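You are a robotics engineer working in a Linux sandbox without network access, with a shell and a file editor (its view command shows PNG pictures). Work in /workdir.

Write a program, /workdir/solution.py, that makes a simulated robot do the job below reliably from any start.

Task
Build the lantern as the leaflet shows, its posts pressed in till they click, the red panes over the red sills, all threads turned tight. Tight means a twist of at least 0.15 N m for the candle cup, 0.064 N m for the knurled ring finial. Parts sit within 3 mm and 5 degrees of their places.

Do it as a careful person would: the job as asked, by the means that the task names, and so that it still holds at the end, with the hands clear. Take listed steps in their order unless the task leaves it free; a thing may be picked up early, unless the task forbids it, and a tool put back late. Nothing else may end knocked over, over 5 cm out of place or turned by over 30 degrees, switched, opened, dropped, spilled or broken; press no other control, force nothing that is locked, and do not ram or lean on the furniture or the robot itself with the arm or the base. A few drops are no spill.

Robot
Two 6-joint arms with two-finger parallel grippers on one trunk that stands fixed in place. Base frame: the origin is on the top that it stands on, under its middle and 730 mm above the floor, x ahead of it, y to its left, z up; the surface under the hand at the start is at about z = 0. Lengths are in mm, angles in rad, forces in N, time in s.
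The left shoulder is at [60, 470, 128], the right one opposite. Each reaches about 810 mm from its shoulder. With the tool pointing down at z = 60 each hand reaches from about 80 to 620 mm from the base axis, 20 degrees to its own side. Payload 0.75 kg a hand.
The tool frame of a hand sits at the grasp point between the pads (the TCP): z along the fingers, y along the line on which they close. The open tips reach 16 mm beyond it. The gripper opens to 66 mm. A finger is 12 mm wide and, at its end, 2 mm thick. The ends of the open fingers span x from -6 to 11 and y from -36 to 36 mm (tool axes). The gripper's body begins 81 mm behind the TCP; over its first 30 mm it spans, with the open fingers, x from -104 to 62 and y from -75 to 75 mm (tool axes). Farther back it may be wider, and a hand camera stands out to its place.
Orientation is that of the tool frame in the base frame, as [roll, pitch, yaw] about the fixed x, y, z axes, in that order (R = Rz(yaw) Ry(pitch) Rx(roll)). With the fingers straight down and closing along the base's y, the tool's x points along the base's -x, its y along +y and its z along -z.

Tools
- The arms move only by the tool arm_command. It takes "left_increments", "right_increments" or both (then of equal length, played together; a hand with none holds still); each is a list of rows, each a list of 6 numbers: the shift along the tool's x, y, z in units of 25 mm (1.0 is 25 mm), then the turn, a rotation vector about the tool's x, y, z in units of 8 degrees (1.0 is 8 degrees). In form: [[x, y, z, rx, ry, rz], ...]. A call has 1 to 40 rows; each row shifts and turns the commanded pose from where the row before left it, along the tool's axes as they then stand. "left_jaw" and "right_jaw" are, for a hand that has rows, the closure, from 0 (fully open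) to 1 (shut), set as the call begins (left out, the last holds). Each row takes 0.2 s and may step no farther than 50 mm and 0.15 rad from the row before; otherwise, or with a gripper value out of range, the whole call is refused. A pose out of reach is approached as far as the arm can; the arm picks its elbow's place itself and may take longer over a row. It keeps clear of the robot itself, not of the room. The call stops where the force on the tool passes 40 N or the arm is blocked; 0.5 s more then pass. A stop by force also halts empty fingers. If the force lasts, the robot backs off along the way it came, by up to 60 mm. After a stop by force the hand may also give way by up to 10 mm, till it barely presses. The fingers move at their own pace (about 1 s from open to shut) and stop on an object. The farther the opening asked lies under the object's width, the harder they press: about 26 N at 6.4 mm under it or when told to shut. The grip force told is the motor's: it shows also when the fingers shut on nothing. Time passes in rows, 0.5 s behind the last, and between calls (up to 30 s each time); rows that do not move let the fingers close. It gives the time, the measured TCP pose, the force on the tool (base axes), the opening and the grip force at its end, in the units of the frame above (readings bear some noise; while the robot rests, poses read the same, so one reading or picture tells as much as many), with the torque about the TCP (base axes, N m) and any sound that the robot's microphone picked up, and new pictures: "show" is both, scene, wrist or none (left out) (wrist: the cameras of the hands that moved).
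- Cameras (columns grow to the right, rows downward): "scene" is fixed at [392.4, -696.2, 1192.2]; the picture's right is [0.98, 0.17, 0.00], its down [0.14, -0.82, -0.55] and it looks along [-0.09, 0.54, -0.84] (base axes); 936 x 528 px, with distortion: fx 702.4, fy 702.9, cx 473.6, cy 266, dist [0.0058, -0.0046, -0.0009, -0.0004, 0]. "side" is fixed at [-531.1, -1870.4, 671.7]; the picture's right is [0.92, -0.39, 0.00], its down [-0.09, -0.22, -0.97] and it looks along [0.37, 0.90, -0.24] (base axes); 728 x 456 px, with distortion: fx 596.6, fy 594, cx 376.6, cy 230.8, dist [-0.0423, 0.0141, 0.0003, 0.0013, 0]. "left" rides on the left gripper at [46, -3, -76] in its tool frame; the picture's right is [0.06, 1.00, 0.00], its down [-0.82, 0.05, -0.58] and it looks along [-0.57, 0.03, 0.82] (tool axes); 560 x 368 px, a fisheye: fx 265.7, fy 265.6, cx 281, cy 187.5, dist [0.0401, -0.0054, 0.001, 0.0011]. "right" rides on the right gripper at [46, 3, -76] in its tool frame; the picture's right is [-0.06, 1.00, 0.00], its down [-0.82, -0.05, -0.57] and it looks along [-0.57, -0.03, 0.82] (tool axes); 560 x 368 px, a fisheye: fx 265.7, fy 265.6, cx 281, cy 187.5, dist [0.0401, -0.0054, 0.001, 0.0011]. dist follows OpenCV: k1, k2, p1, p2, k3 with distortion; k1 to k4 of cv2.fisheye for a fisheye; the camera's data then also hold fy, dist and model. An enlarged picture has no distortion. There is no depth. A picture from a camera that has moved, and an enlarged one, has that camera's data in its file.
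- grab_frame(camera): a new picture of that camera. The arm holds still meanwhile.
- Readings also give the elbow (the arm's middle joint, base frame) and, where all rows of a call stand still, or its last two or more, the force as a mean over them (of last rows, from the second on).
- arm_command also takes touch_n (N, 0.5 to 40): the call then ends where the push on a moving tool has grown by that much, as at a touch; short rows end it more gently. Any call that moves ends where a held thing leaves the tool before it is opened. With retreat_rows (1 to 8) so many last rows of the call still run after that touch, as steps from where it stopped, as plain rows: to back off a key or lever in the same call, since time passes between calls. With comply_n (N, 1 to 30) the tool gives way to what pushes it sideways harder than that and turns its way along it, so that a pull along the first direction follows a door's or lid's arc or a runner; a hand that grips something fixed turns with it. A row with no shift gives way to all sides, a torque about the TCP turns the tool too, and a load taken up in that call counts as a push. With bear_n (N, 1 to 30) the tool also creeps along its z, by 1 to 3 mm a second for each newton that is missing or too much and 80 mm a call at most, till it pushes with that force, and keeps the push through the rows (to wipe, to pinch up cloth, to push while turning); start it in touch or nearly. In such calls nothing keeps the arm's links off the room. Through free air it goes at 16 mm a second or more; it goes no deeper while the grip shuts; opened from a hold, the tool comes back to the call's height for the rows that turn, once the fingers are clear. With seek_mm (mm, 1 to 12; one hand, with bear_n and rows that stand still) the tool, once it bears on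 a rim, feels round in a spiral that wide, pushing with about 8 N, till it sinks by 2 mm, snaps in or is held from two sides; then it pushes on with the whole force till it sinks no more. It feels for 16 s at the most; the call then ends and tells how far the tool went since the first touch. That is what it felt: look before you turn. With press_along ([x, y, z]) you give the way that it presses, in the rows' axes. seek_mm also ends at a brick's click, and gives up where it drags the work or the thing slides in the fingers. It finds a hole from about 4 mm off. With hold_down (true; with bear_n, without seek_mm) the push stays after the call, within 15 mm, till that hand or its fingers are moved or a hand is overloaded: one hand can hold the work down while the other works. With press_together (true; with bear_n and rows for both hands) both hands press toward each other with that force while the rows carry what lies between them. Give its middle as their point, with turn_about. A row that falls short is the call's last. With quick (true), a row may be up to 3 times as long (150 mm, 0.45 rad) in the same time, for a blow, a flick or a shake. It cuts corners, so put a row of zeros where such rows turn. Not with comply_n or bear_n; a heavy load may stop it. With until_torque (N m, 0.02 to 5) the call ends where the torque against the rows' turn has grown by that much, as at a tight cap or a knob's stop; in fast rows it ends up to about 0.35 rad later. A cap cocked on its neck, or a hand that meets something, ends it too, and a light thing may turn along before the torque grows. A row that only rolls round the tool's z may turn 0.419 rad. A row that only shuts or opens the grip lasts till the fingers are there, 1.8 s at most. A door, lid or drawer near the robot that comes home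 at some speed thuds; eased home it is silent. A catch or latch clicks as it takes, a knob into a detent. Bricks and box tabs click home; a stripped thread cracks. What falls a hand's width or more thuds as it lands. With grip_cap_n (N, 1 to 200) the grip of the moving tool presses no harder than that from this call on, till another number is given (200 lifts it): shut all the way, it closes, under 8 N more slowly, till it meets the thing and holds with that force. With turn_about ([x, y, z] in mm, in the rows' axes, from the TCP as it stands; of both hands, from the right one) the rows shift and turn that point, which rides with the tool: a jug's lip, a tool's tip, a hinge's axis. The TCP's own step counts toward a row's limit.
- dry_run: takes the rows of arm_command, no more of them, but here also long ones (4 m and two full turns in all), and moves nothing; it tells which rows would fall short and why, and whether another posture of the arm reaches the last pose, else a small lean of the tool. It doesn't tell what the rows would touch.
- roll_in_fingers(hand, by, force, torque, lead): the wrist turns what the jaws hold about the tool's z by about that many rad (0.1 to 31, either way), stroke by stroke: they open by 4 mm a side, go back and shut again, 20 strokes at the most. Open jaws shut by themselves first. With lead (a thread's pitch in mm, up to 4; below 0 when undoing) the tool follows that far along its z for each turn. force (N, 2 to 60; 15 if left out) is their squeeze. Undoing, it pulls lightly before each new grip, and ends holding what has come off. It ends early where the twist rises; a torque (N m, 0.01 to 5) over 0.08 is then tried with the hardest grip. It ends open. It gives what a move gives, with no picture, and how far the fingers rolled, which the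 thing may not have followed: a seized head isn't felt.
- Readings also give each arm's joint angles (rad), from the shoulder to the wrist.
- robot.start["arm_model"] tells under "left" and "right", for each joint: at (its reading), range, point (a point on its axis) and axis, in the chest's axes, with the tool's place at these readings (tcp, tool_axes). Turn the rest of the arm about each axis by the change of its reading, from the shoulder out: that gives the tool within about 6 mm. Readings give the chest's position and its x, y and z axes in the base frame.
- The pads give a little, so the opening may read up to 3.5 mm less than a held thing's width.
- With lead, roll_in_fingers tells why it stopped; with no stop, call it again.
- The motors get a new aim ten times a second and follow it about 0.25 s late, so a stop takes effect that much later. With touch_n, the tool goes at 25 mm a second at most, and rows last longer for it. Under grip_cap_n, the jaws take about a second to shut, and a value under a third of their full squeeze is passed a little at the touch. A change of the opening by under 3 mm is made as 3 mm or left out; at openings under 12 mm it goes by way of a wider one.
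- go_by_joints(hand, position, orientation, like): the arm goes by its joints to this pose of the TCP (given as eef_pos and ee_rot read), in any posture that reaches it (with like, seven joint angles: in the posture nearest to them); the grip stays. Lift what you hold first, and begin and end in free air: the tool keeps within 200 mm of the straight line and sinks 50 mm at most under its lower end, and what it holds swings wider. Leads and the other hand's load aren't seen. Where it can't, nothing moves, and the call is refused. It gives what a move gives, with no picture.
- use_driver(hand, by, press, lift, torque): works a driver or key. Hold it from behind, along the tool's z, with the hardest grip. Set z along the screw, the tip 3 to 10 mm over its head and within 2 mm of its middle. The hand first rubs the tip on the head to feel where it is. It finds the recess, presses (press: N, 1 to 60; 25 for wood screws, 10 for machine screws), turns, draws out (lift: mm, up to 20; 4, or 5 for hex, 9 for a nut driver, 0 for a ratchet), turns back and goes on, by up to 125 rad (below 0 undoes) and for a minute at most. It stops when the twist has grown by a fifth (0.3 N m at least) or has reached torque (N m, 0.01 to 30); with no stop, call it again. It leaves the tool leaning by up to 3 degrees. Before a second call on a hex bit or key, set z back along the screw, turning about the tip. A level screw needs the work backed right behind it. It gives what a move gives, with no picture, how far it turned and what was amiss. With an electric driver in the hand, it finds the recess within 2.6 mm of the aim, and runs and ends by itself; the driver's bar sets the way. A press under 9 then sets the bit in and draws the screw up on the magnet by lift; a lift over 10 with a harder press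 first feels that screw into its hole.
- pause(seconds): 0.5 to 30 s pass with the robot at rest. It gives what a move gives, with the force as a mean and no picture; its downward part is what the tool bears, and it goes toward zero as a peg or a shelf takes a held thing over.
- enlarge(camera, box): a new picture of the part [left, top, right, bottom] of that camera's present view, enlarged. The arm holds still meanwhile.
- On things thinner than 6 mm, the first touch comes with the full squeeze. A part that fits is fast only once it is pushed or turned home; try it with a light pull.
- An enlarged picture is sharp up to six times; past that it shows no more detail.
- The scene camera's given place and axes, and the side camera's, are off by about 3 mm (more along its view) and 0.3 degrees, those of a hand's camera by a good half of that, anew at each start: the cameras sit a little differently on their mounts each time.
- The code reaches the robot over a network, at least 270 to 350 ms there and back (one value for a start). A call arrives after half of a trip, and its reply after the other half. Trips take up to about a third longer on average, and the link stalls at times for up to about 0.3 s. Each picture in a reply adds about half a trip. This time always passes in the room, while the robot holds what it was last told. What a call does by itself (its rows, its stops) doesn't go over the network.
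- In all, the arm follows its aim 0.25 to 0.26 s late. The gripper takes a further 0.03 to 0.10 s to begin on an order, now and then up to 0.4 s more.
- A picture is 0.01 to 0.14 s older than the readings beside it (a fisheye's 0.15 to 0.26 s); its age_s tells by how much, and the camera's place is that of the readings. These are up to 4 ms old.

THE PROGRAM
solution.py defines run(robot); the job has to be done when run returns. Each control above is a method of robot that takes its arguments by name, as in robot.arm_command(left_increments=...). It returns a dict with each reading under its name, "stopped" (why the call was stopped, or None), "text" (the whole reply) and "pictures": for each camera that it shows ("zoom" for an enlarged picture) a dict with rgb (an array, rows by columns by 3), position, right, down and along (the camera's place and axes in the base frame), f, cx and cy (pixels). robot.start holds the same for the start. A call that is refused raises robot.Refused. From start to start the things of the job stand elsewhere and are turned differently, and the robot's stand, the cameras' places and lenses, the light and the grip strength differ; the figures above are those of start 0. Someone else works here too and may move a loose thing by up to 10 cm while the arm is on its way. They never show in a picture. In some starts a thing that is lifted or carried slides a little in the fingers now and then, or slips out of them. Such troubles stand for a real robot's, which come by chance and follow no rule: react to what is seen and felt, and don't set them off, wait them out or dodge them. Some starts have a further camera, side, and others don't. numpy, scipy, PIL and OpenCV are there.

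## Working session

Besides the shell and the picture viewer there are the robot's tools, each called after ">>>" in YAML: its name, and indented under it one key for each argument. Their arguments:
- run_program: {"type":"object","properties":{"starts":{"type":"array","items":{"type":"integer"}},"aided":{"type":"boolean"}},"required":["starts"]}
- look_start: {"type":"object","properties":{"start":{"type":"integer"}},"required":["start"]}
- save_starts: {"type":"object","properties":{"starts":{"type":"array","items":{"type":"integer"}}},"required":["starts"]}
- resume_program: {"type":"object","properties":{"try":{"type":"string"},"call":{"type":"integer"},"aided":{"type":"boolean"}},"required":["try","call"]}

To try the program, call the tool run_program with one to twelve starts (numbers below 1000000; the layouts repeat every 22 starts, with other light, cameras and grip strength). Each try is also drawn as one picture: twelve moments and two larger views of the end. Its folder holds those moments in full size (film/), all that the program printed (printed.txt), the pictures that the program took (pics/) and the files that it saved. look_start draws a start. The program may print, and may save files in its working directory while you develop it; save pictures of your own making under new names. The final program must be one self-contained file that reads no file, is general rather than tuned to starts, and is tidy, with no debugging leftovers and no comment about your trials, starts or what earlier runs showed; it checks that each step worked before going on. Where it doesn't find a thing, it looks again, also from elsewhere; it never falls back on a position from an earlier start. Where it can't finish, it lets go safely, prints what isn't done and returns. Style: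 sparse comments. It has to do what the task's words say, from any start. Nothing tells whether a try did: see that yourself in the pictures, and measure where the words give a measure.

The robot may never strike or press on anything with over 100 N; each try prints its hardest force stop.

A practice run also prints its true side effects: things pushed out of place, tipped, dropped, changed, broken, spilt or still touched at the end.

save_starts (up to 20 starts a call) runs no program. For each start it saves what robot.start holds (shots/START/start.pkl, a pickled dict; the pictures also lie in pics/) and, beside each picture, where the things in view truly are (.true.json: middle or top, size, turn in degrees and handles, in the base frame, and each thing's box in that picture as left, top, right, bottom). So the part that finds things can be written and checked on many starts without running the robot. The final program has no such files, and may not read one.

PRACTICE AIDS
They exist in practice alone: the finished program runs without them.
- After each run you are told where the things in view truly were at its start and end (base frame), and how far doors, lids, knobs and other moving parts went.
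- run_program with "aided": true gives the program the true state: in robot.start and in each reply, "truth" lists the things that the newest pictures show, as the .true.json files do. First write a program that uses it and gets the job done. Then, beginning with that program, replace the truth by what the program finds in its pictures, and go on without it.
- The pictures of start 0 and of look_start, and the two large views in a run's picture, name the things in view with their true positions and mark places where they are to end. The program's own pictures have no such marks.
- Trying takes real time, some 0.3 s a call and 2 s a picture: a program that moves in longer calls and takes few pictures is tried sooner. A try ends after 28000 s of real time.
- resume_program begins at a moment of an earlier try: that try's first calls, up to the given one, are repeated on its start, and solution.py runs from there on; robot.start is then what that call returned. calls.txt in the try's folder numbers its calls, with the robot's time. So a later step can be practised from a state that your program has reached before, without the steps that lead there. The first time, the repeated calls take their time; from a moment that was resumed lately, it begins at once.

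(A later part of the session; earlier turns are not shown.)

```bash
cd /workdir && cat src/j_job.py
```

```text
# ---------------------------------------------------------------- threads

ADVANCE = 1 / (2 * np.pi)  # mm to the radian
HOME = 1.6  # the height under which a part that turns no further is down on its seat


class Spanner:
    """Screws a round part down with the fingers, stroke by stroke; they take it at a height where it has a width."""

    def __init__(self, job, seat, height, width, squeeze):
        self.job, self.seat, self.thing, self.height, self.width, self.squeeze = job, seat, seat.part, height, width, squeeze
        self.take_stance(4.8)

    def take_stance(self, span):
        """Brings the hand that can make the longest and most upright stroke, up to span, to the part."""
        job, options = self.job, []
        for arm in job.arms:
            yaws = heading(self.thing.centre - arm.chain.shoulder) + np.linspace(span / 2, -span / 2, 49)
            for lean in np.arange(0, 61, 10) * DEG:
                Q, before = (arm.solve(self.tools(yaws, lean) @ shift(-EZ * back)) for back in (0, 25))
                fine = (strain(Q) < max(span, 1)) & within_limits(before)
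                fine &= job.clearance(arm, Q, spare(self.width), [self.thing], []) > 1.5
                runs = np.split(np.arange(len(yaws)), np.flatnonzero(np.diff(fine)) + 1)
                options += [(arm, lean, yaws[r]) for r in runs if fine[r[0]] and np.ptp(yaws[r]) > 0.4]
        if not options:
            raise Trouble('no room to turn the %s' % self.thing.name)
        self.arm, self.lean, yaws = max(options, key=lambda o: np.ptp(o[2]) - 1.5 * o[1])
        self.yaws, self.yaw = np.linspace(yaws[0], yaws[-1], 10 if self.lean else 6), yaws[0]
        job.make_way(self.arm, self.arm.solve(self.tools(self.yaws, self.lean)))
        job.travel(self.arm, self.arm.solve(self.tools(self.yaw, self.lean) @ shift(-EZ * 25)), jaw=spare(self.width))
        self.measure(2)
        self.arm.slide(self.tools(self.yaw, self.lean), pace=8)

    def tools(self, yaws, lean):
        return pose(down(yaws, lean), apply(self.thing.T, EZ * self.height)) @ shift(-PAD * [0.6, 1, 1])

    def measure(self, sigma=1.0):
        """How high the part stands over its seat."""
        self.view = self.job.look(self.arm, marks=self.job.lantern())
        self.thing.T = shift(EZ * self.seat.error(self.thing.T)[2]) @ self.seat.nearest(self.thing.T)
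        fit = self.job.refit(self.thing, self.view, [0.7 * sigma, 0.7 * sigma, sigma, 0.01, 0.01, 0.01], self.thing.figure)
        if not (self.view.placed and fit.sound):
            raise Trouble('the %s is not where it was' % self.thing.name)
        self.thing.T = fit.T
        return self.seat.error(fit.T)[2]

    def free_turn(self, height):
        return max((height - self.FREE_RUN) / ADVANCE, self.STEP)

    def swing(self, yaw, sink=0.0):
        yaw = max(yaw, self.yaws[-1])
        yaws = np.linspace(self.yaw, yaw, int(abs(yaw - self.yaw) / 0.08) + 2)[1:]
        path, self.yaw = self.arm.solve(shift(-EZ * sink) @ self.tools(yaws, self.lean)), yaw
        self.arm.follow(path, 38 - 10 * self.lean * bool(sink), free=not sink)

    def seize(self):
        self.arm.settle(self.tools(self.yaw, self.lean), within=(1, 1.5, 1.5 * DEG), tries=3)
        self.arm.grip(0, self.squeeze)
        if abs(self.arm.opening - self.width + 1) > 3.5:
            raise Trouble('the fingers missed the %s' % self.thing.name)

    def tighten(self):
        """Turns till the part is down on its seat and a stroke finds it fast, or till the fingers only slip on it."""
        lowest, expected, in_vain, fast = np.inf, np.inf, 0.0, False
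        while in_vain < 16 and not fast:
            self.swing(self.yaws[0])
            height = self.measure()
            if height < lowest - 0.4:
                lowest, in_vain = height, 0.0
            stopped = self.stroke(min(height, expected))
            turned = self.yaws[0] - self.yaw
            expected, in_vain = height - ADVANCE * turned, in_vain + max(turned, 1)
            fast = stopped and expected < HOME
        self.job.withdraw(self.arm)
        return fast or lowest < HOME


class CupSpanner(Spanner):
    """Goes by the twist that the arm feels, in short steps once the cup is nearly down."""

    TWIST, STEP, FREE_RUN = 0.24, 0.14, 0.8

    def __init__(self, job, seat):
        super().__init__(job, seat, 22, 44.4, 20)
        friction = [self.twist(yaw) for yaw in self.yaws[1:]]
        self.idle = partial(np.interp, xp=self.yaws[:0:-1], fp=gaussian_filter1d(friction[::-1], 0.8 if self.lean else 3))

    def twist(self, *swing):
        """The twist about the cup's axis, at the end of a swing or else at rest."""
        if swing:
            self.swing(*swing)
        reply = self.arm.reply if swing else self.job.robot.pause(seconds=0.5)
        lever = (self.arm.tool()[:3, 3] - self.thing.centre) / 1000
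        return (reply[self.arm.name + '_torque'] + np.cross(lever, reply[self.arm.name + '_contact_force']))[2]

    def feel(self):
        return np.mean([self.twist() for _ in range(3)])

    def stroke(self, height):
        self.seize()
        step, held = self.free_turn(height), -np.inf
        while self.yaw > self.yaws[-1] and self.arm.opening > self.width - 4 and held < self.idle(self.yaw) + self.TWIST:
            felt, step = self.twist(self.yaw - step, 2.5), self.STEP
            held = self.feel() if felt > self.idle(self.yaw) + 0.8 * self.TWIST else -np.inf
        self.arm.grip(spare(self.width))
        return held > self.idle(self.yaw) + self.TWIST and held > self.feel() + 0.8 * self.TWIST


class FinialSpanner(Spanner):
    """Squeezes so that the fingers slip at over twice the twist asked for, and watches whether the loop turns along.

    The dome only rests in its ring, so the last strokes are short ones that cannot raise the hand."""

    STEP, FREE_RUN = 0.45, 1.3

    def __init__(self, job, seat):
        super().__init__(job, seat, 10, 24.2, 17)
        self.headings, self.closing = [], False

    def loop_heading(self):
        turns = self.thing.T @ pose(rz(around(6) / 2))
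        fits = [Fit(self.view, [(FINIAL, T)], T, (0.3, 0.3, 0.3, 0.005, 0.005, 0.25), effort=0) for T in turns]
        return heading(max(fits, key=lambda fit: fit.score).T[:3, 0])

    def wrench(self):
        start, end = self.arm.solve(self.tools(self.yaws[[0, -1]], self.lean))
        change, self.yaw = end - start, self.yaws[-1]
        change[1:3] = 0.004, 0
        self.arm.follow([self.arm.q + change], 30, free=False)

    def stroke(self, height):
        if self.closing:
            self.headings.append(self.loop_heading())
            followed = np.abs(wrap(np.diff(self.headings[-3:]), np.pi))
            if len(followed) == 2 and followed.max() < self.STEP / 2 and height < HOME:
                return True
        elif self.free_turn(height) < 2 * self.STEP:
            self.job.withdraw(self.arm)
            self.take_stance(self.STEP)
            self.closing = True
        self.seize()
        if self.closing:
            self.wrench()
        else:
            self.swing(self.yaw - self.free_turn(height), 3.5)
        self.arm.grip(spare(self.width))
        return False


# ---------------------------------------------------------------- the job

LANTERN = blocks_shape(500, np.vstack([polygon(r, 6, z) for r, z in ((89, 0), (80, 140), (50, 165), (15, 195))]))


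def upright(turns, at, yaw=0.0):
    return pose(rz(yaw + around(turns)), at)


class Job(Hands):
    def __init__(self, robot):
        super().__init__(robot)
        self.loose = [Thing(name, kind.shape, None, kind) for name, kind in (
            ('dome', DOMES), ('crown ring', RINGS), ('candle', CANDLES), ('candle cup', CUPS), ('finial', FINIALS))]
        self.cup, self.finial = self.loose[-2:]
        self.base, self.sockets, self.first_red = None, None, None

    def survey(self):
        """Finds the board, in the scene's picture or else in a hand's, and then the loose parts."""
        scene = View(self.robot.grab_frame(camera='scene')['pictures']['scene'])
        scene.blockers = [(s, inv(scene.T) @ T, 8) for arm in self.arms for s, T in arm.parts()]
        for source in (None, *self.arms):
            for arm in self.arms:
                arm.forget()
            T = find_kit(self.picture(source) if source else scene)
            self.things = kit_at(pose(rz(heading(T[:3, 0])), [T[0, 3], T[1, 3], BOARD_TOP])) + self.loose
            if all([self.look(arm).placed for arm in self.arms]):
                self.base = self.things[1]
                self.base.placed = True
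                return self.search(self.loose)
        raise Trouble('the kit is nowhere to be seen')

    def redness(self, patches, normal, rise):
        """How red each patch, (thing, points on it), is; seen from where its face shows."""
        points = [apply(thing.T, P) for thing, P in patches]
        readings, arm, shun = [[] for _ in patches], self.free_arm(np.mean(points, (0, 1))), []
        for attempt in range(4):
            self.vantage(arm, np.vstack(points), 280, rise, shun=shun)
            view = self.look(arm)
            shun.append(view.T[:3, 3])
            for (thing, _), P, found in zip(patches, points, readings):
                facing = np.abs(unit(P - view.T[:3, 3]) @ thing.T[:3, :3] @ normal) > 0.25
                u, v = np.rint(view.project(P[self.in_sight(view, P, [thing]) & facing])).astype(int).T
                found += list(np.log((view.rgb[v, u, 0] + 10.0) / (view.rgb[v, u, 1] + 10.0)))
            values = np.array([np.median(found) if len(found) > 5 else np.nan for found in readings])
            if np.diff(np.sort(values))[2] > 0.15 and np.isfinite(values).all():
                break
        return np.nan_to_num(values, nan=np.nanmean(values))

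    def sort_panes(self):
        panes = [t for t in self.things if t.kind is PANES]
        red = self.redness([(t, grid([-2], range(-20, 21, 8), range(40, 95, 8))) for t in panes], EX, 45 * DEG)
        for pane, rank in zip(panes, np.argsort(np.argsort(red))):
            pane.name = 'red pane' if rank > 2 else 'brass pane'

    def sort_sills(self):
        top = grid(SILL_CIRCLE + np.array([-2, 0, 2]), range(-15, 16, 5), [SILL_TOP])
        red = self.redness([(self.base, top @ rz(a + 30 * DEG).T) for a in around(6)], EZ, 55 * DEG)
        self.first_red = int(red[1::2].sum() > red[::2].sum())

    def track(self, arm):
        """Finds the base anew, since it stands loose on the board; what is built on it goes along."""
        built, shun = self.lantern(), []
        for spread in (4, 8, 40, 40):
            if shun:
                self.vantage(arm, self.base.corners, 300, 55 * DEG, shun=shun[1:])
            view = self.look(arm, marks=[t for t in self.standing(built) if t.firm])
            shun.append(view.T[:3, 3])
            cov = covariance((spread, spread, 0.5, 0.003, 0.003, spread / 130))
            fit = Fit(view, models(built), self.base.T, cov + carry(2 * view.cov, np.eye(4), self.base.T),
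                      models(self.standing(built)))
            if fit.sound and fit.count > 80:
                x = cov @ fit.prior @ fit.x * [1, 1, 0, 0, 0, 1]
                level = motion(self.base.T, x * (norm(x * [1, 1, 1, 1, 1, 100]) > 2.5))
                for thing in built:
                    thing.T = level @ thing.T
                return
        raise Trouble('the base is nowhere to be seen')

    def face_wick(self, candle):
        """Makes sure which end of the candle has the wick."""
        arm = self.free_arm(candle.centre)
        self.vantage(arm, candle.corners, 200, 60 * DEG)
        self.look(arm)
        view, ends = self.picture(arm, candle.centre + 1.5 * (candle.corners - candle.centre)), []
        for T in (candle.T, candle.T @ pose(rx(np.pi), 2 * CANDLE.middle)):
            T = Fit(view, [(CANDLE, T)], shift(candle.centre), (3, 3, 3, 0.06, 0.06, 0.06)).T
            wick = Fit(view, [(WICK, T)], shift(apply(T, EZ * 48)), np.repeat([0.6, 0.05], 3), search=False, effort=0)
            ends.append((wick.score if wick.count > 2 else 0.45, T))
        candle.T = max(ends, key=lambda end: end[0])[1]

    # ------------------------------------------------------------ one part

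    def sight_in(self, thing, seat, arm=None, shun=()):
        """Looks whether a thing stands in or near a seat, and notes its pose if so; an arm that is named stays put."""
        T = seat.poses[0] if thing.T is None else seat.nearest(thing.T)
        corners, middle = apply(T, thing.shape.corners), apply(T, thing.shape.middle)
        if not arm:
            arm = self.free_arm(middle)
            self.vantage(arm, corners, 260, 45 * DEG, shun=shun)
        view = self.look(arm, np.vstack([corners, seat.mouth(30)]), seat.final and self.lantern())
        others = models(self.standing([thing]))
        fit = Fit(view, [(thing.figure, T)], shift(middle), (1.5, 1.5, 5, 0.025, 0.025, 0.03), others)
        if view.placed and fit.sound:
            sight = unit(middle - view.T[:3, 3])  # a picture tells little about the place along it
            thing.T = shift(-sight * np.clip(sight[:2] @ fit.x[:2] / (sight[:2] @ sight[:2] + 0.1), -4, 4)) @ fit.T
            thing.sunk = max(seat.depth - seat.error(thing.T)[2], 0)
        return view.placed and fit.sound

    def recover_part(self, part, seat):
        """Finds a lost part: it may have fallen into its seat, or back into its rack, or lie on the table."""
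        for place in (seat, part.home):
            if part.last is not None and place and norm((place.poses[0][:3, 3] - part.last)[:2]) < 30:
                if self.sight_in(part, place):
                    seat.part = part if seat.has_caught(part.T) else None
                    return
        self.search([part], part.last)

    def fetch(self, parts, seat):
        """Gets the handiest of some like parts into a hand."""
        if parts[0].kind is CANDLES and (parts[0].T[2, 2] < 0.9 or parts[0].last is not None):
            self.face_wick(parts[0])
        for attempt in range(2):
            best = UNFIT, None, None
            for part in parts:
                cost, choice = self.plan(part, seat, best[0])
                best = (cost, choice, part) if choice else best
            if best[1]:
                return self.take(best[2], *best[1])
            if parts[0].kind is PANES:
                return self.hand_over(parts[0], seat)
            self.lay_out(parts[0], seat)
        raise Trouble('no way to grip the %s' % parts[0].name)

    def verify(self, arm, seat):
        """Checks that the part sits in its seat, first from where this hand's camera is."""
        part, middle, shun = seat.part, shift(seat.part.shape.middle), []
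        for watcher in (arm, None, None):
            seen = self.sight_in(part, seat, watcher, shun)
            error = gap(seat.nearest(part.T) @ middle, part.T @ middle)
            if seen and norm(error[:3]) < 2.3 and norm(error[3:]) < 3.5 * DEG:
                part.T, part.placed, part.firm = seat.nearest(part.T), True, True
                return
            shun.append((watcher or self.free_arm(part.centre)).lens.T[:3, 3])
        if not seat.threaded and part.kind is not POSTS:
            seat.part = None
        raise Trouble('the %s does not sit in its place' % part.name)

    def put_in(self, parts, seat):
        """Gets one of some like parts into a seat; gives the hand that has just let go of it, if any."""
        for part in parts:
            if part.T is None and not seat.part:
                self.recover_part(part, seat)
        if seat.part:
            if self.sight_in(seat.part, seat) and seat.has_caught(seat.part.T):
                return None
            seat.part.lose()
            seat.part = None
            raise Trouble('the %s has left its place' % parts[0].name)
        if all(part.T is None for part in parts):
            raise Missing('the %s is nowhere to be seen' % parts[0].name)
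        if not self.holder():
            self.fetch([part for part in parts if part.T is not None], seat)
        arm = self.holder()
        self.insert(arm, seat)
        if seat.threaded:
            arm.dip(2)
        else:
            self.lower(arm, seat)
        self.let_go(arm, seat)
        return arm

    def mount(self, name, seat, finish):
        watcher = finish(self.put_in([t for t in self.things if t.name == name and not t.placed], seat), seat)
        with suppress(Trouble):
            self.track(watcher)
        self.verify(watcher, seat)
        self.heard.clear()

    # Each finish takes the hand that has just let go, if any, and gives the arm best placed to check the result.

    def leave(self, arm, seat):
        if not arm:
            return self.free_arm(seat.part.centre)
        self.withdraw(arm)
        return self.other(arm)

    def press_home(self, arm, seat):
        """Takes a post by its pin, so that the fingertips bear on its shoulder, and presses till it clicks."""
        post, height = seat.part, POST_SHOULDER + 8.0
        post.T = seat.nearest(post.T)
        if not arm:
            choice = self.plan(post, seat)[1]
            if not choice:
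                raise Trouble('no room to press the post')
            arm = choice[0]
            self.approach(post, *choice)
        tool = arm.tool()
        R = down(heading(tool[:3, 1]) - np.pi / 2, min(np.arccos(-tool[2, 2]), 30 * DEG))
        for attempt in range(6):
            if 'snap' in self.heard:
                break
            tool = pose(R, apply(seat.nearest(post.T), EZ * height)) @ shift(-PAD)
            if attempt:
                self.look(arm, marks=self.lantern())
            arm.slide(tool, pace=8)
            arm.settle(tool, within=(1, 1, 1.5 * DEG))
            arm.grip(0)
            if 2.5 < arm.opening < 8:
                self.bear_down(arm)
            else:
                height += 2 if arm.opening > 8 else -2
            arm.grip(32)
        self.withdraw(arm)
        if 'snap' not in self.heard:
            raise Trouble('the post has not clicked')
        return self.other(arm)

    def bear_down(self, arm):
        start = arm.tool()[:3, 3]
        with suppress(Trouble):
            for force in range(6, 35, 4):
                if 'snap' in self.heard or norm(arm.tool()[:3, 3] - start) > 8 or arm.opening < 2:
                    break
                arm.follow([arm.q], push=-EZ * force)
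        arm.follow([arm.q], free=False)

    def screw_down(self, arm, seat):
        watcher = self.leave(arm, seat)
        if seat.tight:
            return watcher
        spanner = (CupSpanner if seat.part is self.cup else FinialSpanner)(self, seat)
        seat.tight = spanner.tighten()
        if not seat.tight:
            seat.part = None
            raise Trouble('the %s does not screw down' % spanner.thing.name)
        return spanner.arm

    # ------------------------------------------------------------ all parts

    def cup_seat(self):
        return Seat(self.base, upright(24, EZ * CUP_FOOT), STUD_TOP - CUP_FOOT, 5.5, 24, 0.7, threaded=True)

    def finial_seat(self):
        return Seat(self.base, upright(24, EZ * (DOME_SEAT + DOME_NECK)), DOME_STUD - DOME_NECK, 7.2, 14, 0.7, threaded=True)

    def post_seats(self):
        seats = [Seat(self.base, upright(6, at), SOCKET_TOP - POST_FOOT, 8.5, 12, 1.4) for at in polygon(POST_CIRCLE, 6, POST_FOOT)]
        return sorted(seats, key=lambda seat: -norm(seat.poses[0][:3, 3] - self.arms[0].chain.shoulder))

    def ready_finial(self):
        """Moves the finial away while there is room, if the lantern would later be in the way of the hand."""
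        seat, coming = self.finial_seat(), [Thing('lantern', LANTERN, self.base.T)]
        if self.at_hand(self.finial) and not self.plan_among(self.things + coming, self.finial, seat, 14)[1]:
            self.lay_out(self.finial, seat, coming)

    def ready_cup(self):
        """Stands aside the posts that keep the hand from the cup."""
        seat = self.cup_seat()
        if self.at_hand(self.cup):
            posts = sorted((t for t in self.standing() if t.kind is POSTS), key=lambda t: norm(t.centre - self.cup.centre))[:3]
            for post in posts:
                if not self.plan(self.cup, seat)[1] and self.plan_among(self.standing(posts), self.cup, seat)[1]:
                    self.lay_out(post, self.sockets[0], [Thing('hand', LANTERN, shift(self.cup.centre))])

    def at_hand(self, thing):
        """Empties the hands, and tells whether it is known where a thing lies."""
        if self.holder():
            self.put_aside(self.holder())
        self.search([thing], thing.last)
        return thing.T is not None

    def steps(self):
        """The leaflet's steps: the part, its seat, and what is left to do once it is in."""
        base = self.base
        yield 'candle cup', self.cup_seat(), self.screw_down
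        yield 'candle', Seat(base, upright(24, EZ * (CUP_FOOT + 14)), 16, 12, 24), self.leave
        for seat in self.sockets:
            yield 'post', seat, self.press_home
        self.persist(self.sort_sills)
        for k in sorted(range(6), key=lambda k: -abs(base.T[:3, :3] @ polar(1, (k * 60 + 30) * DEG) @ [1, 1.7, 0])):
            a = (k * 60 + 30) * DEG
            seat = Seat(base, upright(2, polar(SILL_CIRCLE, a, SILL_TOP), a), POST_FOOT + POST_LENGTH - SILL_TOP, 99.5, 34, 0.8, 28)
            yield 'red pane' if k % 2 == self.first_red else 'brass pane', seat, self.leave
        yield 'crown ring', Seat(base, upright(6, EZ * RING_SEAT), 9, 5, 70), self.leave
        yield 'dome', Seat(base, upright(6, EZ * DOME_SEAT), DOME_PLATE, 3.5, 70), self.leave
        yield 'finial', self.finial_seat(), self.screw_down

    def persist(self, task, *details, tries=7):
        """Tries a task again after each mishap; a grip that keeps failing is given up."""
        failures, mishaps = 0, []
        while len(mishaps) < tries and sum(isinstance(mishap, Missing) for mishap in mishaps) < 2:
            try:
                if mishaps:
                    self.track(self.free_arm(self.base.centre))
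                    arm = self.holder()
                    failures = failures + 1 if arm else 0
                    if arm and failures > (1 if arm.opening > THIN else 2):
                        failures = 0
                        self.put_aside(arm)
                return task(*details)
            except (Trouble, self.robot.Refused) as mishap:
                mishaps.append(mishap)
                for arm in self.arms:
                    self.free(arm)
        raise Trouble(mishaps[-1])

    def prepare(self):
        self.survey()
        self.persist(self.sort_panes)
        self.persist(self.track, self.arms[1])
        self.sockets = self.post_seats()
        for ready in (self.ready_finial, self.ready_cup):
            with suppress(Trouble):
                self.persist(ready, tries=3)

    def build(self):
        self.prepare()
        for step in self.steps():
            self.persist(self.mount, *step)

    def stand_back(self):
        for arm in self.arms:
            with suppress(Trouble):
                if arm.held:
                    self.put_aside(arm)
                self.park(arm)


def run(robot):
    job = Job(robot)
    try:
        job.build()
        print('The lantern is built.')
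    except Trouble as trouble:
        left = [thing.name for thing in job.things or job.loose if thing.kind and not thing.placed]
        print('Not finished: %s. Not in place: %s.' % (trouble, ', '.join(left)))
    finally:
        job.stand_back()
```

```bash
cd /workdir && cat src/a_core.py src/b_view.py src/c_fit.py
```

```text
from contextlib import suppress
from functools import lru_cache, partial

import cv2
import numpy as np
from scipy.ndimage import gaussian_filter1d
from scipy.spatial import ConvexHull
from scipy.spatial.transform import Rotation

DEG = np.pi / 180
EX, EY, EZ = np.eye(3)


class Trouble(Exception):
    """A step did not go as planned."""


class Missing(Trouble):
    """A search all over the table has not turned a part up."""


# ---------------------------------------------------------------- geometry

def norm(v):
    return np.linalg.norm(v, axis=-1)


def unit(v):
    return np.asarray(v, float) / np.maximum(norm(v), 1e-12)[..., None]


def rot(v):
    v = np.array(v, float)
    return Rotation.from_rotvec(v.reshape(-1, 3)).as_matrix().reshape(v.shape + (3,))


def rotvec(R):
    return Rotation.from_matrix(np.array(R).reshape(-1, 3, 3)).as_rotvec().reshape(R.shape[:-1])


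def rx(a):
    return rot(np.multiply.outer(a, EX))


def ry(a):
    return rot(np.multiply.outer(a, EY))


def rz(a):
    return rot(np.multiply.outer(a, EZ))


def pose(R=np.eye(3), p=(0, 0, 0)):
    T = np.zeros(np.broadcast_shapes(np.shape(R)[:-2], np.shape(p)[:-1]) + (4, 4))
    T[..., :3, :3], T[..., :3, 3], T[..., 3, 3] = R, p, 1
    return T


def shift(p):
    return pose(p=p)


def inv(T):
    R = T[..., :3, :3].swapaxes(-1, -2)
    return pose(R, -(R @ T[..., :3, 3:])[..., 0])


def apply(T, P):
    """Points P carried by pose T; many poses give one set of points each."""
    P = np.asarray(P, float)
    return P @ T[..., :3, :3].swapaxes(-1, -2) + (T[..., None, :3, 3] if P.ndim > 1 else T[..., :3, 3])


def gap(A, B):
    """Shift and turn, in base axes, that take pose A to pose B."""
    turn = rotvec(B[..., :3, :3] @ A[..., :3, :3].swapaxes(-1, -2))
    return np.concatenate([B[..., :3, 3] - A[..., :3, 3], turn], -1)


def moved(T, d):
    return pose(rot(d[..., 3:]) @ T[..., :3, :3], T[..., :3, 3] + d[..., :3])


def wrap(a, period=2 * np.pi):
    return (a + period / 2) % period - period / 2


def heading(v):
    return np.arctan2(v[..., 1], v[..., 0])


def polar(r, a, z=0.0):
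    return np.stack(np.broadcast_arrays(r * np.cos(a), r * np.sin(a), z), -1).astype(float)


def around(n):
    return np.arange(n) * 2 * np.pi / n


def grid(*axes):
    return np.stack(np.meshgrid(*axes, indexing='ij'), -1).reshape(-1, len(axes)).astype(float)


def pointing(v):
    """Axes whose z lies along v."""
    return rz(heading(v)) @ ry(np.arccos(unit(v)[2]))


def down(yaw=0.0, lean=0.0):
    """Tool axes with the fingers down; the camera looks toward yaw, and lean tips the fingers that way."""
    return rz(yaw) @ ry(np.pi - lean)


# ---------------------------------------------------------------- pictures

class View:
    """One picture and its camera; T is the camera's pose in the base frame."""

    def __init__(self, data):
        self.rgb = data['rgb']
        self.size = np.array(self.rgb.shape[1::-1])
        self.f = np.array([data['f'], data.get('fy', data['f'])])
        self.c = np.array([data['cx'], data['cy']])
        self.kind, self.dist = data.get('model'), np.array(data.get('dist', ()), float)
        axes = np.array([data['right'], data['down'], data['along']], float).T
        self.T = pose(rot(rotvec(axes)), data['position'])
        self.blockers = []

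    def pixels(self, C):
        z = np.maximum(C[..., 2:], 1e-3)
        xy = C[..., :2] / z
        if self.kind == 'fisheye':
            r = np.maximum(np.linalg.norm(C[..., :2], axis=-1, keepdims=True), 1e-9)
            t = np.minimum(np.arctan2(r, C[..., 2:]), 1.7)
            xy = C[..., :2] / r * t * np.polyval(np.r_[self.dist[::-1], 1], t * t)
        elif self.kind:
            k1, k2, p1, p2, k3 = self.dist
            x, y = np.moveaxis(np.clip(xy, -1.3, 1.3), -1, 0)
            r2 = x * x + y * y
            g = r2 * (k1 + r2 * (k2 + r2 * k3))
            xy = xy + np.stack([x * g + 2 * p1 * x * y + p2 * (r2 + 2 * x * x),
                                y * g + 2 * p2 * x * y + p1 * (r2 + 2 * y * y)], -1)
        return xy * self.f + self.c

    def project(self, P):
        return self.pixels(apply(inv(self.T), P))

    def rays(self, uv):
        uv = np.asarray(uv, float)
        flat = uv.reshape(-1, 1, 2)
        K = np.array([[self.f[0], 0, self.c[0]], [0, self.f[1], self.c[1]], [0, 0, 1]])
        if self.kind == 'fisheye':
            xy = cv2.fisheye.undistortPoints(flat, K, self.dist)
        else:
            xy = cv2.undistortPoints(flat, K, self.dist if self.kind else None)
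        d = np.c_[xy.reshape(-1, 2), np.ones(len(flat))] @ self.T[:3, :3].T
        return unit(d).reshape(uv.shape[:-1] + (3,))

    def on_plane(self, uv, z):
        d = self.rays(uv)
        return self.T[:3, 3] + d * ((z - self.T[2, 3]) / d[..., 2:])

    def inside(self, uv, margin=0):
        return ((uv >= margin) & (uv <= self.size - 1 - margin)).all(-1)

    def scale(self, p):
        """Pixels to the millimetre at point p."""
        C = apply(inv(self.T), p)
        return self.f[0] / max(np.linalg.norm(C) if self.kind == 'fisheye' else C[2], 1)

    def box(self, points, margin=4):
        uv = self.project(points)
        lo = np.clip(uv.min(0) - margin, 0, self.size - 24)
        hi = np.clip(uv.max(0) + margin, lo + 24, self.size)
        return [int(v) for v in np.r_[lo, hi]]


# ---------------------------------------------------------------- edge models

def polygon(r, n, z=0.0, turn=0.0, at=(0, 0, 0)):
    return polar(r, turn + around(n), z) + at


def rectangle(x, y, z=0.0):
    return np.array([[x, y, z], [-x, y, z], [-x, -y, z], [x, -y, z]], float)


class Shape:
    """Edges that show in pictures, round walls that show as outlines, and convex solids that hide things."""

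    def __init__(self, pass_mark=1.0):
        self.lines, self.walls, self.tubes, self.solids, self.pass_mark = [], [], [], [], pass_mark

    def line(self, a, b, weight=1.0):
        self.lines.append(np.r_[a, b, weight])

    def loop(self, points, weight=1.0):
        for a, b in zip(points, np.roll(points, -1, 0)):
            self.line(a, b, weight)

    def circle(self, r, z, weight=1.0, at=(0, 0, 0)):
        self.loop(polygon(r * 1.002, 40, z, at=at), weight)

    def solid(self, points):
        self.solids.append(ConvexHull(points))

    def prism(self, low, high, top=1.0, sides=1.0, foot=0.0):
        self.solid(np.vstack([low, high]))
        for points, weight in ((high, top), (low, foot)):
            if weight:
                self.loop(points, weight)
        for a, b in zip(low, high) if sides else ():
            self.line(a, b, sides)

    def wall(self, profile, weight=1.0, solid=True, at=(0, 0, 0)):
        """A smooth round wall through the points (r, z), about an axis along z."""
        r, z = np.array(profile, float).T
        slope = np.gradient(r, z)
        for i in range(len(r) - 1 if weight else 0):
            self.walls.append([r[i], z[i], slope[i], r[i + 1], z[i + 1], slope[i + 1], weight, at[0], at[1]])
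        if solid:
            self.solid(np.vstack([polygon(a, 14, b, at=at) for a, b in profile]))

    def tube(self, points, r, weight=1.0):
        self.tubes += [np.r_[a, b, weight, r] for a, b in zip(points[:-1], points[1:])]

    def done(self, spacing=8):
        self.lines, self.walls = np.reshape(self.lines, (-1, 7)), np.reshape(self.walls, (-1, 9))
        self.tubes = np.reshape(self.tubes, (-1, 8))
        planes = [h.equations[np.unique(h.equations.round(3) + 0.0, axis=0, return_index=True)[1]] for h in self.solids]
        self.planes = np.vstack(planes).astype(np.float32)
        self.starts = np.cumsum([0] + [len(p) for p in planes[:-1]])
        self.corners = np.vstack([h.points[h.vertices] for h in self.solids])
        self.low, self.high = self.corners.min(0), self.corners.max(0)
        self.middle, self.size = (self.low + self.high) / 2, norm(self.high - self.low)
        P = np.vstack([np.linspace(a, np.linspace(b, c, int(2 * norm(c - b) / spacing) + 2),
                                   int(2 * max(norm(b - a), norm(c - a)) / spacing) + 2).reshape(-1, 3)
                       for h in self.solids for a, b, c in h.points[h.simplices]])
        P = P[np.argsort(-norm(P - self.middle))]
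        self.points = P[np.unique(np.round(P / spacing), axis=0, return_index=True)[1]]
        return self

    def distance(self, P, cap):
        """How far each point lies outside, as far as that is less than cap."""
        d = np.maximum(self.low - P, P - self.high).max(1)
        near = d < cap
        heights = P[near].astype(np.float32) @ self.planes[:, :3].T + self.planes[:, 3]
        d[near] = np.maximum(np.maximum.reduceat(heights, self.starts, 1).min(1), d[near])
        return d

    def segments(self, eye):
        r0, z0, s0, r1, z1, s1, weight, x, y = self.walls.T
        ex, ey, at = eye[0] - x, eye[1] - y, np.c_[x, y, 0 * x]
        c0, c1 = ((r + s * (eye[2] - z)) / np.maximum(np.hypot(ex, ey), 1e-6) for r, z, s in ((r0, z0, s0), (r1, z1, s1)))
        weight = weight * (np.maximum(np.abs(c0), np.abs(c1)) < 0.98)
        A, B = self.tubes[:, :3], self.tubes[:, 3:6]
        aside = unit(np.cross(B - A, eye - (A + B) / 2)) * self.tubes[:, 7:]
        out = [self.lines]
        for side in (-1, 1):
            a0, a1 = (np.arctan2(ey, ex) + side * np.arccos(np.clip(c, -1, 1)) for c in (c0, c1))
            out.append(np.c_[polar(r0, a0, z0) + at, polar(r1, a1, z1) + at, weight])
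            out.append(np.c_[A + side * aside, B + side * aside, self.tubes[:, 6]])
        return np.vstack(out)

    def hides(self, eye, P, margin=-0.25):
        ray = np.where(np.abs(P - eye) < 1e-9, 1e-9, P - eye)
        a, b = (self.low - 3 - eye) / ray, (self.high + 3 - eye) / ray
        hidden = np.maximum(np.minimum(a, b).max(1), 0) < np.minimum(np.maximum(a, b).min(1), 1)
        if hidden.any():
            near, far = (X.astype(np.float32) @ self.planes[:, :3].T + (self.planes[:, 3] - np.float32(margin))
                         for X in (P[hidden], eye))
            t = near / np.where(near == far, np.float32(1e-6), near - far)
            enter = np.maximum.reduceat(np.where(near > 0, np.where(far > 0, 2, t), 0), self.starts, 1)
            hidden[hidden] = (enter < np.minimum.reduceat(np.where(far > 0, t, 1), self.starts, 1)).any(1)
        return hidden


def outline(view, shape, T, others=(), step=5.0, bare=False):
    """Visible edge points of a shape at pose T: points, directions (both in base axes) and weights."""
    eye = view.T[:3, 3]
    S = shape.segments(apply(inv(T), eye))
    S = S[S[:, 6] > 0]
    A, B = apply(T, S[:, :3]), apply(T, S[:, 3:6])
    a, b = view.project(A), view.project(B)
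    ends = np.r_[0, np.cumsum(np.minimum(np.linalg.norm(b - a, axis=1), 1500))]
    at = np.arange(0.5 * step, ends[-1], step)
    index = np.searchsorted(ends, at) - 1
    t = (at - ends[index]) / np.maximum(np.diff(ends)[index], 1e-9)
    D = (B - A)[index]
    P, weight = A[index] + D * t[:, None], S[index, 6]
    keep = apply(inv(view.T), P)[:, 2] > 10
    blockers = [(shape, T, -0.25)] + [(s, U, -0.25) for s, U in others if s is not shape or U is not T]
    if not bare:
        keep &= view.inside(view.project(P), 4)
        blockers += [(s, view.T @ U, margin) for s, U, margin in view.blockers]
    for s, U, margin in blockers:
        if keep.any():
            R, p = U[:3, :3], U[:3, 3]
            keep[keep] = ~s.hides((eye - p) @ R, (P[keep] - p) @ R, margin)
    return P[keep], unit(D[keep]), weight[keep]


@lru_cache(3)
def smooth(view):
    return cv2.GaussianBlur(view.rgb.astype(np.float32), (0, 0), 0.7)


@lru_cache(8)
def edge_maps(view, spread):
    """How clearly, in per cent, an edge of each of 8 directions passes within some pixels of each pixel."""
    image = cv2.GaussianBlur(np.log(smooth(view) + 40), (0, 0), 0.7)
    gx, gy = (cv2.Sobel(image, cv2.CV_32F, i, 1 - i, scale=1 / 8) for i in (1, 0))
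    xx, yy, xy = (cv2.GaussianBlur(np.einsum('ijk,ijk->ij', a, b), (0, 0), 0.8) for a, b in ((gx, gx), (gy, gy), (gx, gy)))
    size, angle = np.sqrt(np.hypot(xx - yy, 2 * xy)), np.arctan2(2 * xy, xx - yy)
    clear = 100 * size ** 2 / (size ** 2 + (0.03 + 2 * np.median(size)) ** 2)
    disc = cv2.getStructuringElement(cv2.MORPH_ELLIPSE, (2 * int(spread * 0.6) + 1,) * 2)
    maps = np.empty((8,) + size.shape, np.int8)
    for k in range(8):
        aligned = clear * np.maximum(np.cos(angle - k * np.pi / 4), 0) ** 2
        maps[k] = np.rint(cv2.GaussianBlur(cv2.dilate(aligned, disc), (0, 0), 0.5 * spread))
    return maps - np.rint(0.7 * maps.mean(0)).astype(np.int8)


def normals(view, P, D):
    uv = view.project(P)
    along = unit(view.project(P + 0.2 * D) - uv)
    return uv, along, along[..., ::-1] * [-1, 1]


def match(view, P, D, weight, motions, spread):
    """Scores many rigid motions of a set of edge points."""
    maps = edge_maps(view, spread)
    normal = normals(view, P, D)[2]
    bins = np.round(np.arctan2(normal[:, 1], normal[:, 0]) * 8 / np.pi).astype(int) % 8
    M = (inv(view.T) @ motions).astype(np.float32)
    uv = view.pixels(np.einsum('hij,nj->hni', M[:, :3, :3], P.astype(np.float32), optimize=True) + M[:, None, :3, 3])
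    u, v = np.moveaxis(np.clip(np.rint(uv), 0, view.size - 1).astype(int), -1, 0)
    return (maps[bins, v, u] * view.inside(uv, 2)) @ weight / 100


def edge_candidates(view, uv, along, normal, reach):
    """Offsets and clearness of the strongest edges across each model edge."""
    d = np.arange(-reach - 2, reach + 3)
    across = uv[:, None] + normal[:, None] * d[:, None]
    profile = sum(cv2.remap(smooth(view), (across + s * along[:, None]).astype(np.float32), None,
                            cv2.INTER_CUBIC, borderMode=cv2.BORDER_REPLICATE) for s in range(-2, 3)) / 5
    g = np.linalg.norm(profile[:, 2:] - profile[:, :-2], axis=2) * 0.7 / (profile.mean((1, 2))[:, None] + 40)
    a, b, c = g[:, :-2], g[:, 1:-1], g[:, 2:]
    offset = d[2:-2] + np.clip(0.5 * (a - c) / np.minimum(a - 2 * b + c, -1e-9), -0.5, 0.5)
    floor = 0.02 + 2 * np.percentile(g, 30)
    clear = b * b / (b * b + floor ** 2) * (b >= a) * (b > c) * (0.4 + 0.6 * b / (b.max(1, keepdims=True) + 1e-9))
    best = np.argsort(-clear, 1)[:, :2 + reach // 3]
    return np.take_along_axis(offset, best, 1), np.take_along_axis(clear, best, 1)


def motion(frame, x):
    """Rigid motions from shifts and turns along a frame's axes."""
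    return frame @ pose(rot(x[..., 3:]), x[..., :3]) @ inv(frame)


def covariance(sigma):
    return np.diag(np.square(sigma)) if np.ndim(sigma) == 1 else sigma


def carry(cov, A, B):
    """The covariance of a motion, given along the axes of frame A, along those of frame B."""
    T = inv(B) @ A
    R = T[:3, :3]
    J = np.block([[R, np.cross(T[:3, 3], R.T).T], [0 * R, R]])
    return J @ covariance(cov) @ J.T


class Fit:
    """Moves a rigid group of things, [(shape, pose)], till its edges lie on those of a picture.

    sigma says how far it may be off along and about the axes of frame: six spreads, or their covariance.
    score is the share of its edges that were met, proof the same for the direction in which fewest were."""

    def __init__(self, view, things, frame, sigma, others=(), search=True, effort=3):
        self.view, self.things, self.frame, self.others = view, things, frame, list(others)
        self.prior, self.random = np.linalg.inv(covariance(sigma)), np.random.default_rng(0)
        self.x, self.info = np.zeros(6), np.zeros((6, 6))
        self.score = self.proof = self.count = 0
        if search:
            self.search()
        for reach, width, rounds in ((14, 2.4, effort), (7, 1.4, effort // 2), (3, 0.8, 0))[not effort:]:
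            self.refine(reach, width, rounds)
        self.M = motion(frame, self.x)
        self.T = self.M @ things[0][1]
        self.centre, self.cov = apply(self.T, things[0][0].middle), np.linalg.inv(self.info + self.prior)
        self.merit = (self.score + 2 * self.proof) / 3
        self.sound = self.count > 15 and self.score + max(self.proof, 0.3) > things[0][0].pass_mark

    def samples(self, step, most):
        """Edge points, their directions and weights, and the pixels across each edge for each unit of motion."""
        view, R = self.view, self.frame[:3, :3]
        things = [(s, motion(self.frame, self.x) @ T) for s, T in self.things]
        P, D, w = map(np.concatenate, zip(*[outline(view, s, T, things + self.others, step) for s, T in things]))
        pick = self.random.permutation(len(P))[:most]
        P, D, w = P[pick], D[pick], w[pick]
        uv, _, normal = normals(view, P, D)
        g = np.stack([((view.project(P + 0.1 * e) - uv) * normal).sum(1) / 0.1 for e in np.eye(3)], 1)
        return P, D, w, np.c_[g @ R, np.cross(P - self.frame[:3, 3] - R @ self.x[:3], g) @ R]

    def scatter(self, X, cov, count):
        steps = self.random.normal(size=(count, 6)) @ np.linalg.cholesky(cov).T
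        return np.vstack([X, X[self.random.integers(len(X), size=count)] + steps])

    def search(self):
        """Tries many motions at random, from coarse to fine."""
        P, D, w, J = self.samples(6, 260)
        if len(P) < 3:
            return
        H, X, cov = J.T @ J / len(J), self.x[None], 1.7 * np.linalg.inv(self.prior)
        spread = np.sqrt(np.trace(H @ cov))
        for tolerance in [t for t in (16, 10, 6, 4) if t < 0.6 * spread] + [2.5, 2.5]:
            X = self.scatter(X, cov, 1500)
            score = match(self.view, P, D, w, motion(self.frame, X), tolerance) / w.sum()
            X = X[np.argsort(0.004 * (X @ self.prior * X).sum(1) - score)[:25]]
            cov = np.linalg.inv(H / (0.3 * tolerance) ** 2 + 4 * self.prior)
        self.x = X[0]

    def refine(self, reach, width, rounds):
        """Draws the edges to the nearest in the picture; close parallel ones mislead, hence rounds of many starts."""
        P, D, w, J = self.samples(5, 400 if rounds else 3000)
        if len(P) < 3:
            return
        uv, along, normal = normals(self.view, P, D)
        offset, clear = (np.float32(v).T[:, None] for v in edge_candidates(self.view, uv, along, normal, reach))
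        squares, w, J = (J[:, :, None] * J[:, None]).reshape(len(J), -1), np.float32(w), np.float32(J)

        def nearness(X, s):
            misses = offset - np.float32(X - self.x) @ J.T
            return clear * np.exp(np.maximum(np.float32(-0.5 / s ** 2) * misses ** 2, -30))

        X = np.array([self.x, 0 * self.x] if rounds else [self.x])
        for turn in range(max(rounds, 1)):
            cov = np.linalg.inv(squares.mean(0).reshape(6, 6) * ((4 + 2 * turn) / reach) ** 2 + self.prior)
            X = self.scatter(X, cov, 60 * bool(rounds))
            for s in np.geomspace(width, 0.5 * width, 6):
                near = nearness(X, s)
                found = near.sum(0) + 1e-12
                k = w * found / (found + 0.12) / (12 * s * s)
                info = (k @ squares).reshape(-1, 6, 6)
                pull = (k * (near * offset).sum(0) / found) @ J - self.prior @ self.x
                X = self.x + np.linalg.solve(info + self.prior, pull[..., None])[..., 0]
            met = np.minimum(1.5 * nearness(X, 1.0).max(0), 1)
            order = np.unique(np.round((X @ self.prior * X).sum(1) - met @ w / 3, 1), return_index=True)[1]
            X, met, self.info = X[order[:6]], met[order[0]], info[order[0]]
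        self.x, self.score, self.count = X[0], met @ w / w.sum(), len(w)
        sectors = w[:, None] * np.cos(heading(normal)[:, None] - around(6) / 2) ** 8
        self.proof = (met @ sectors / (sectors.sum(0) + 2)).min()
```

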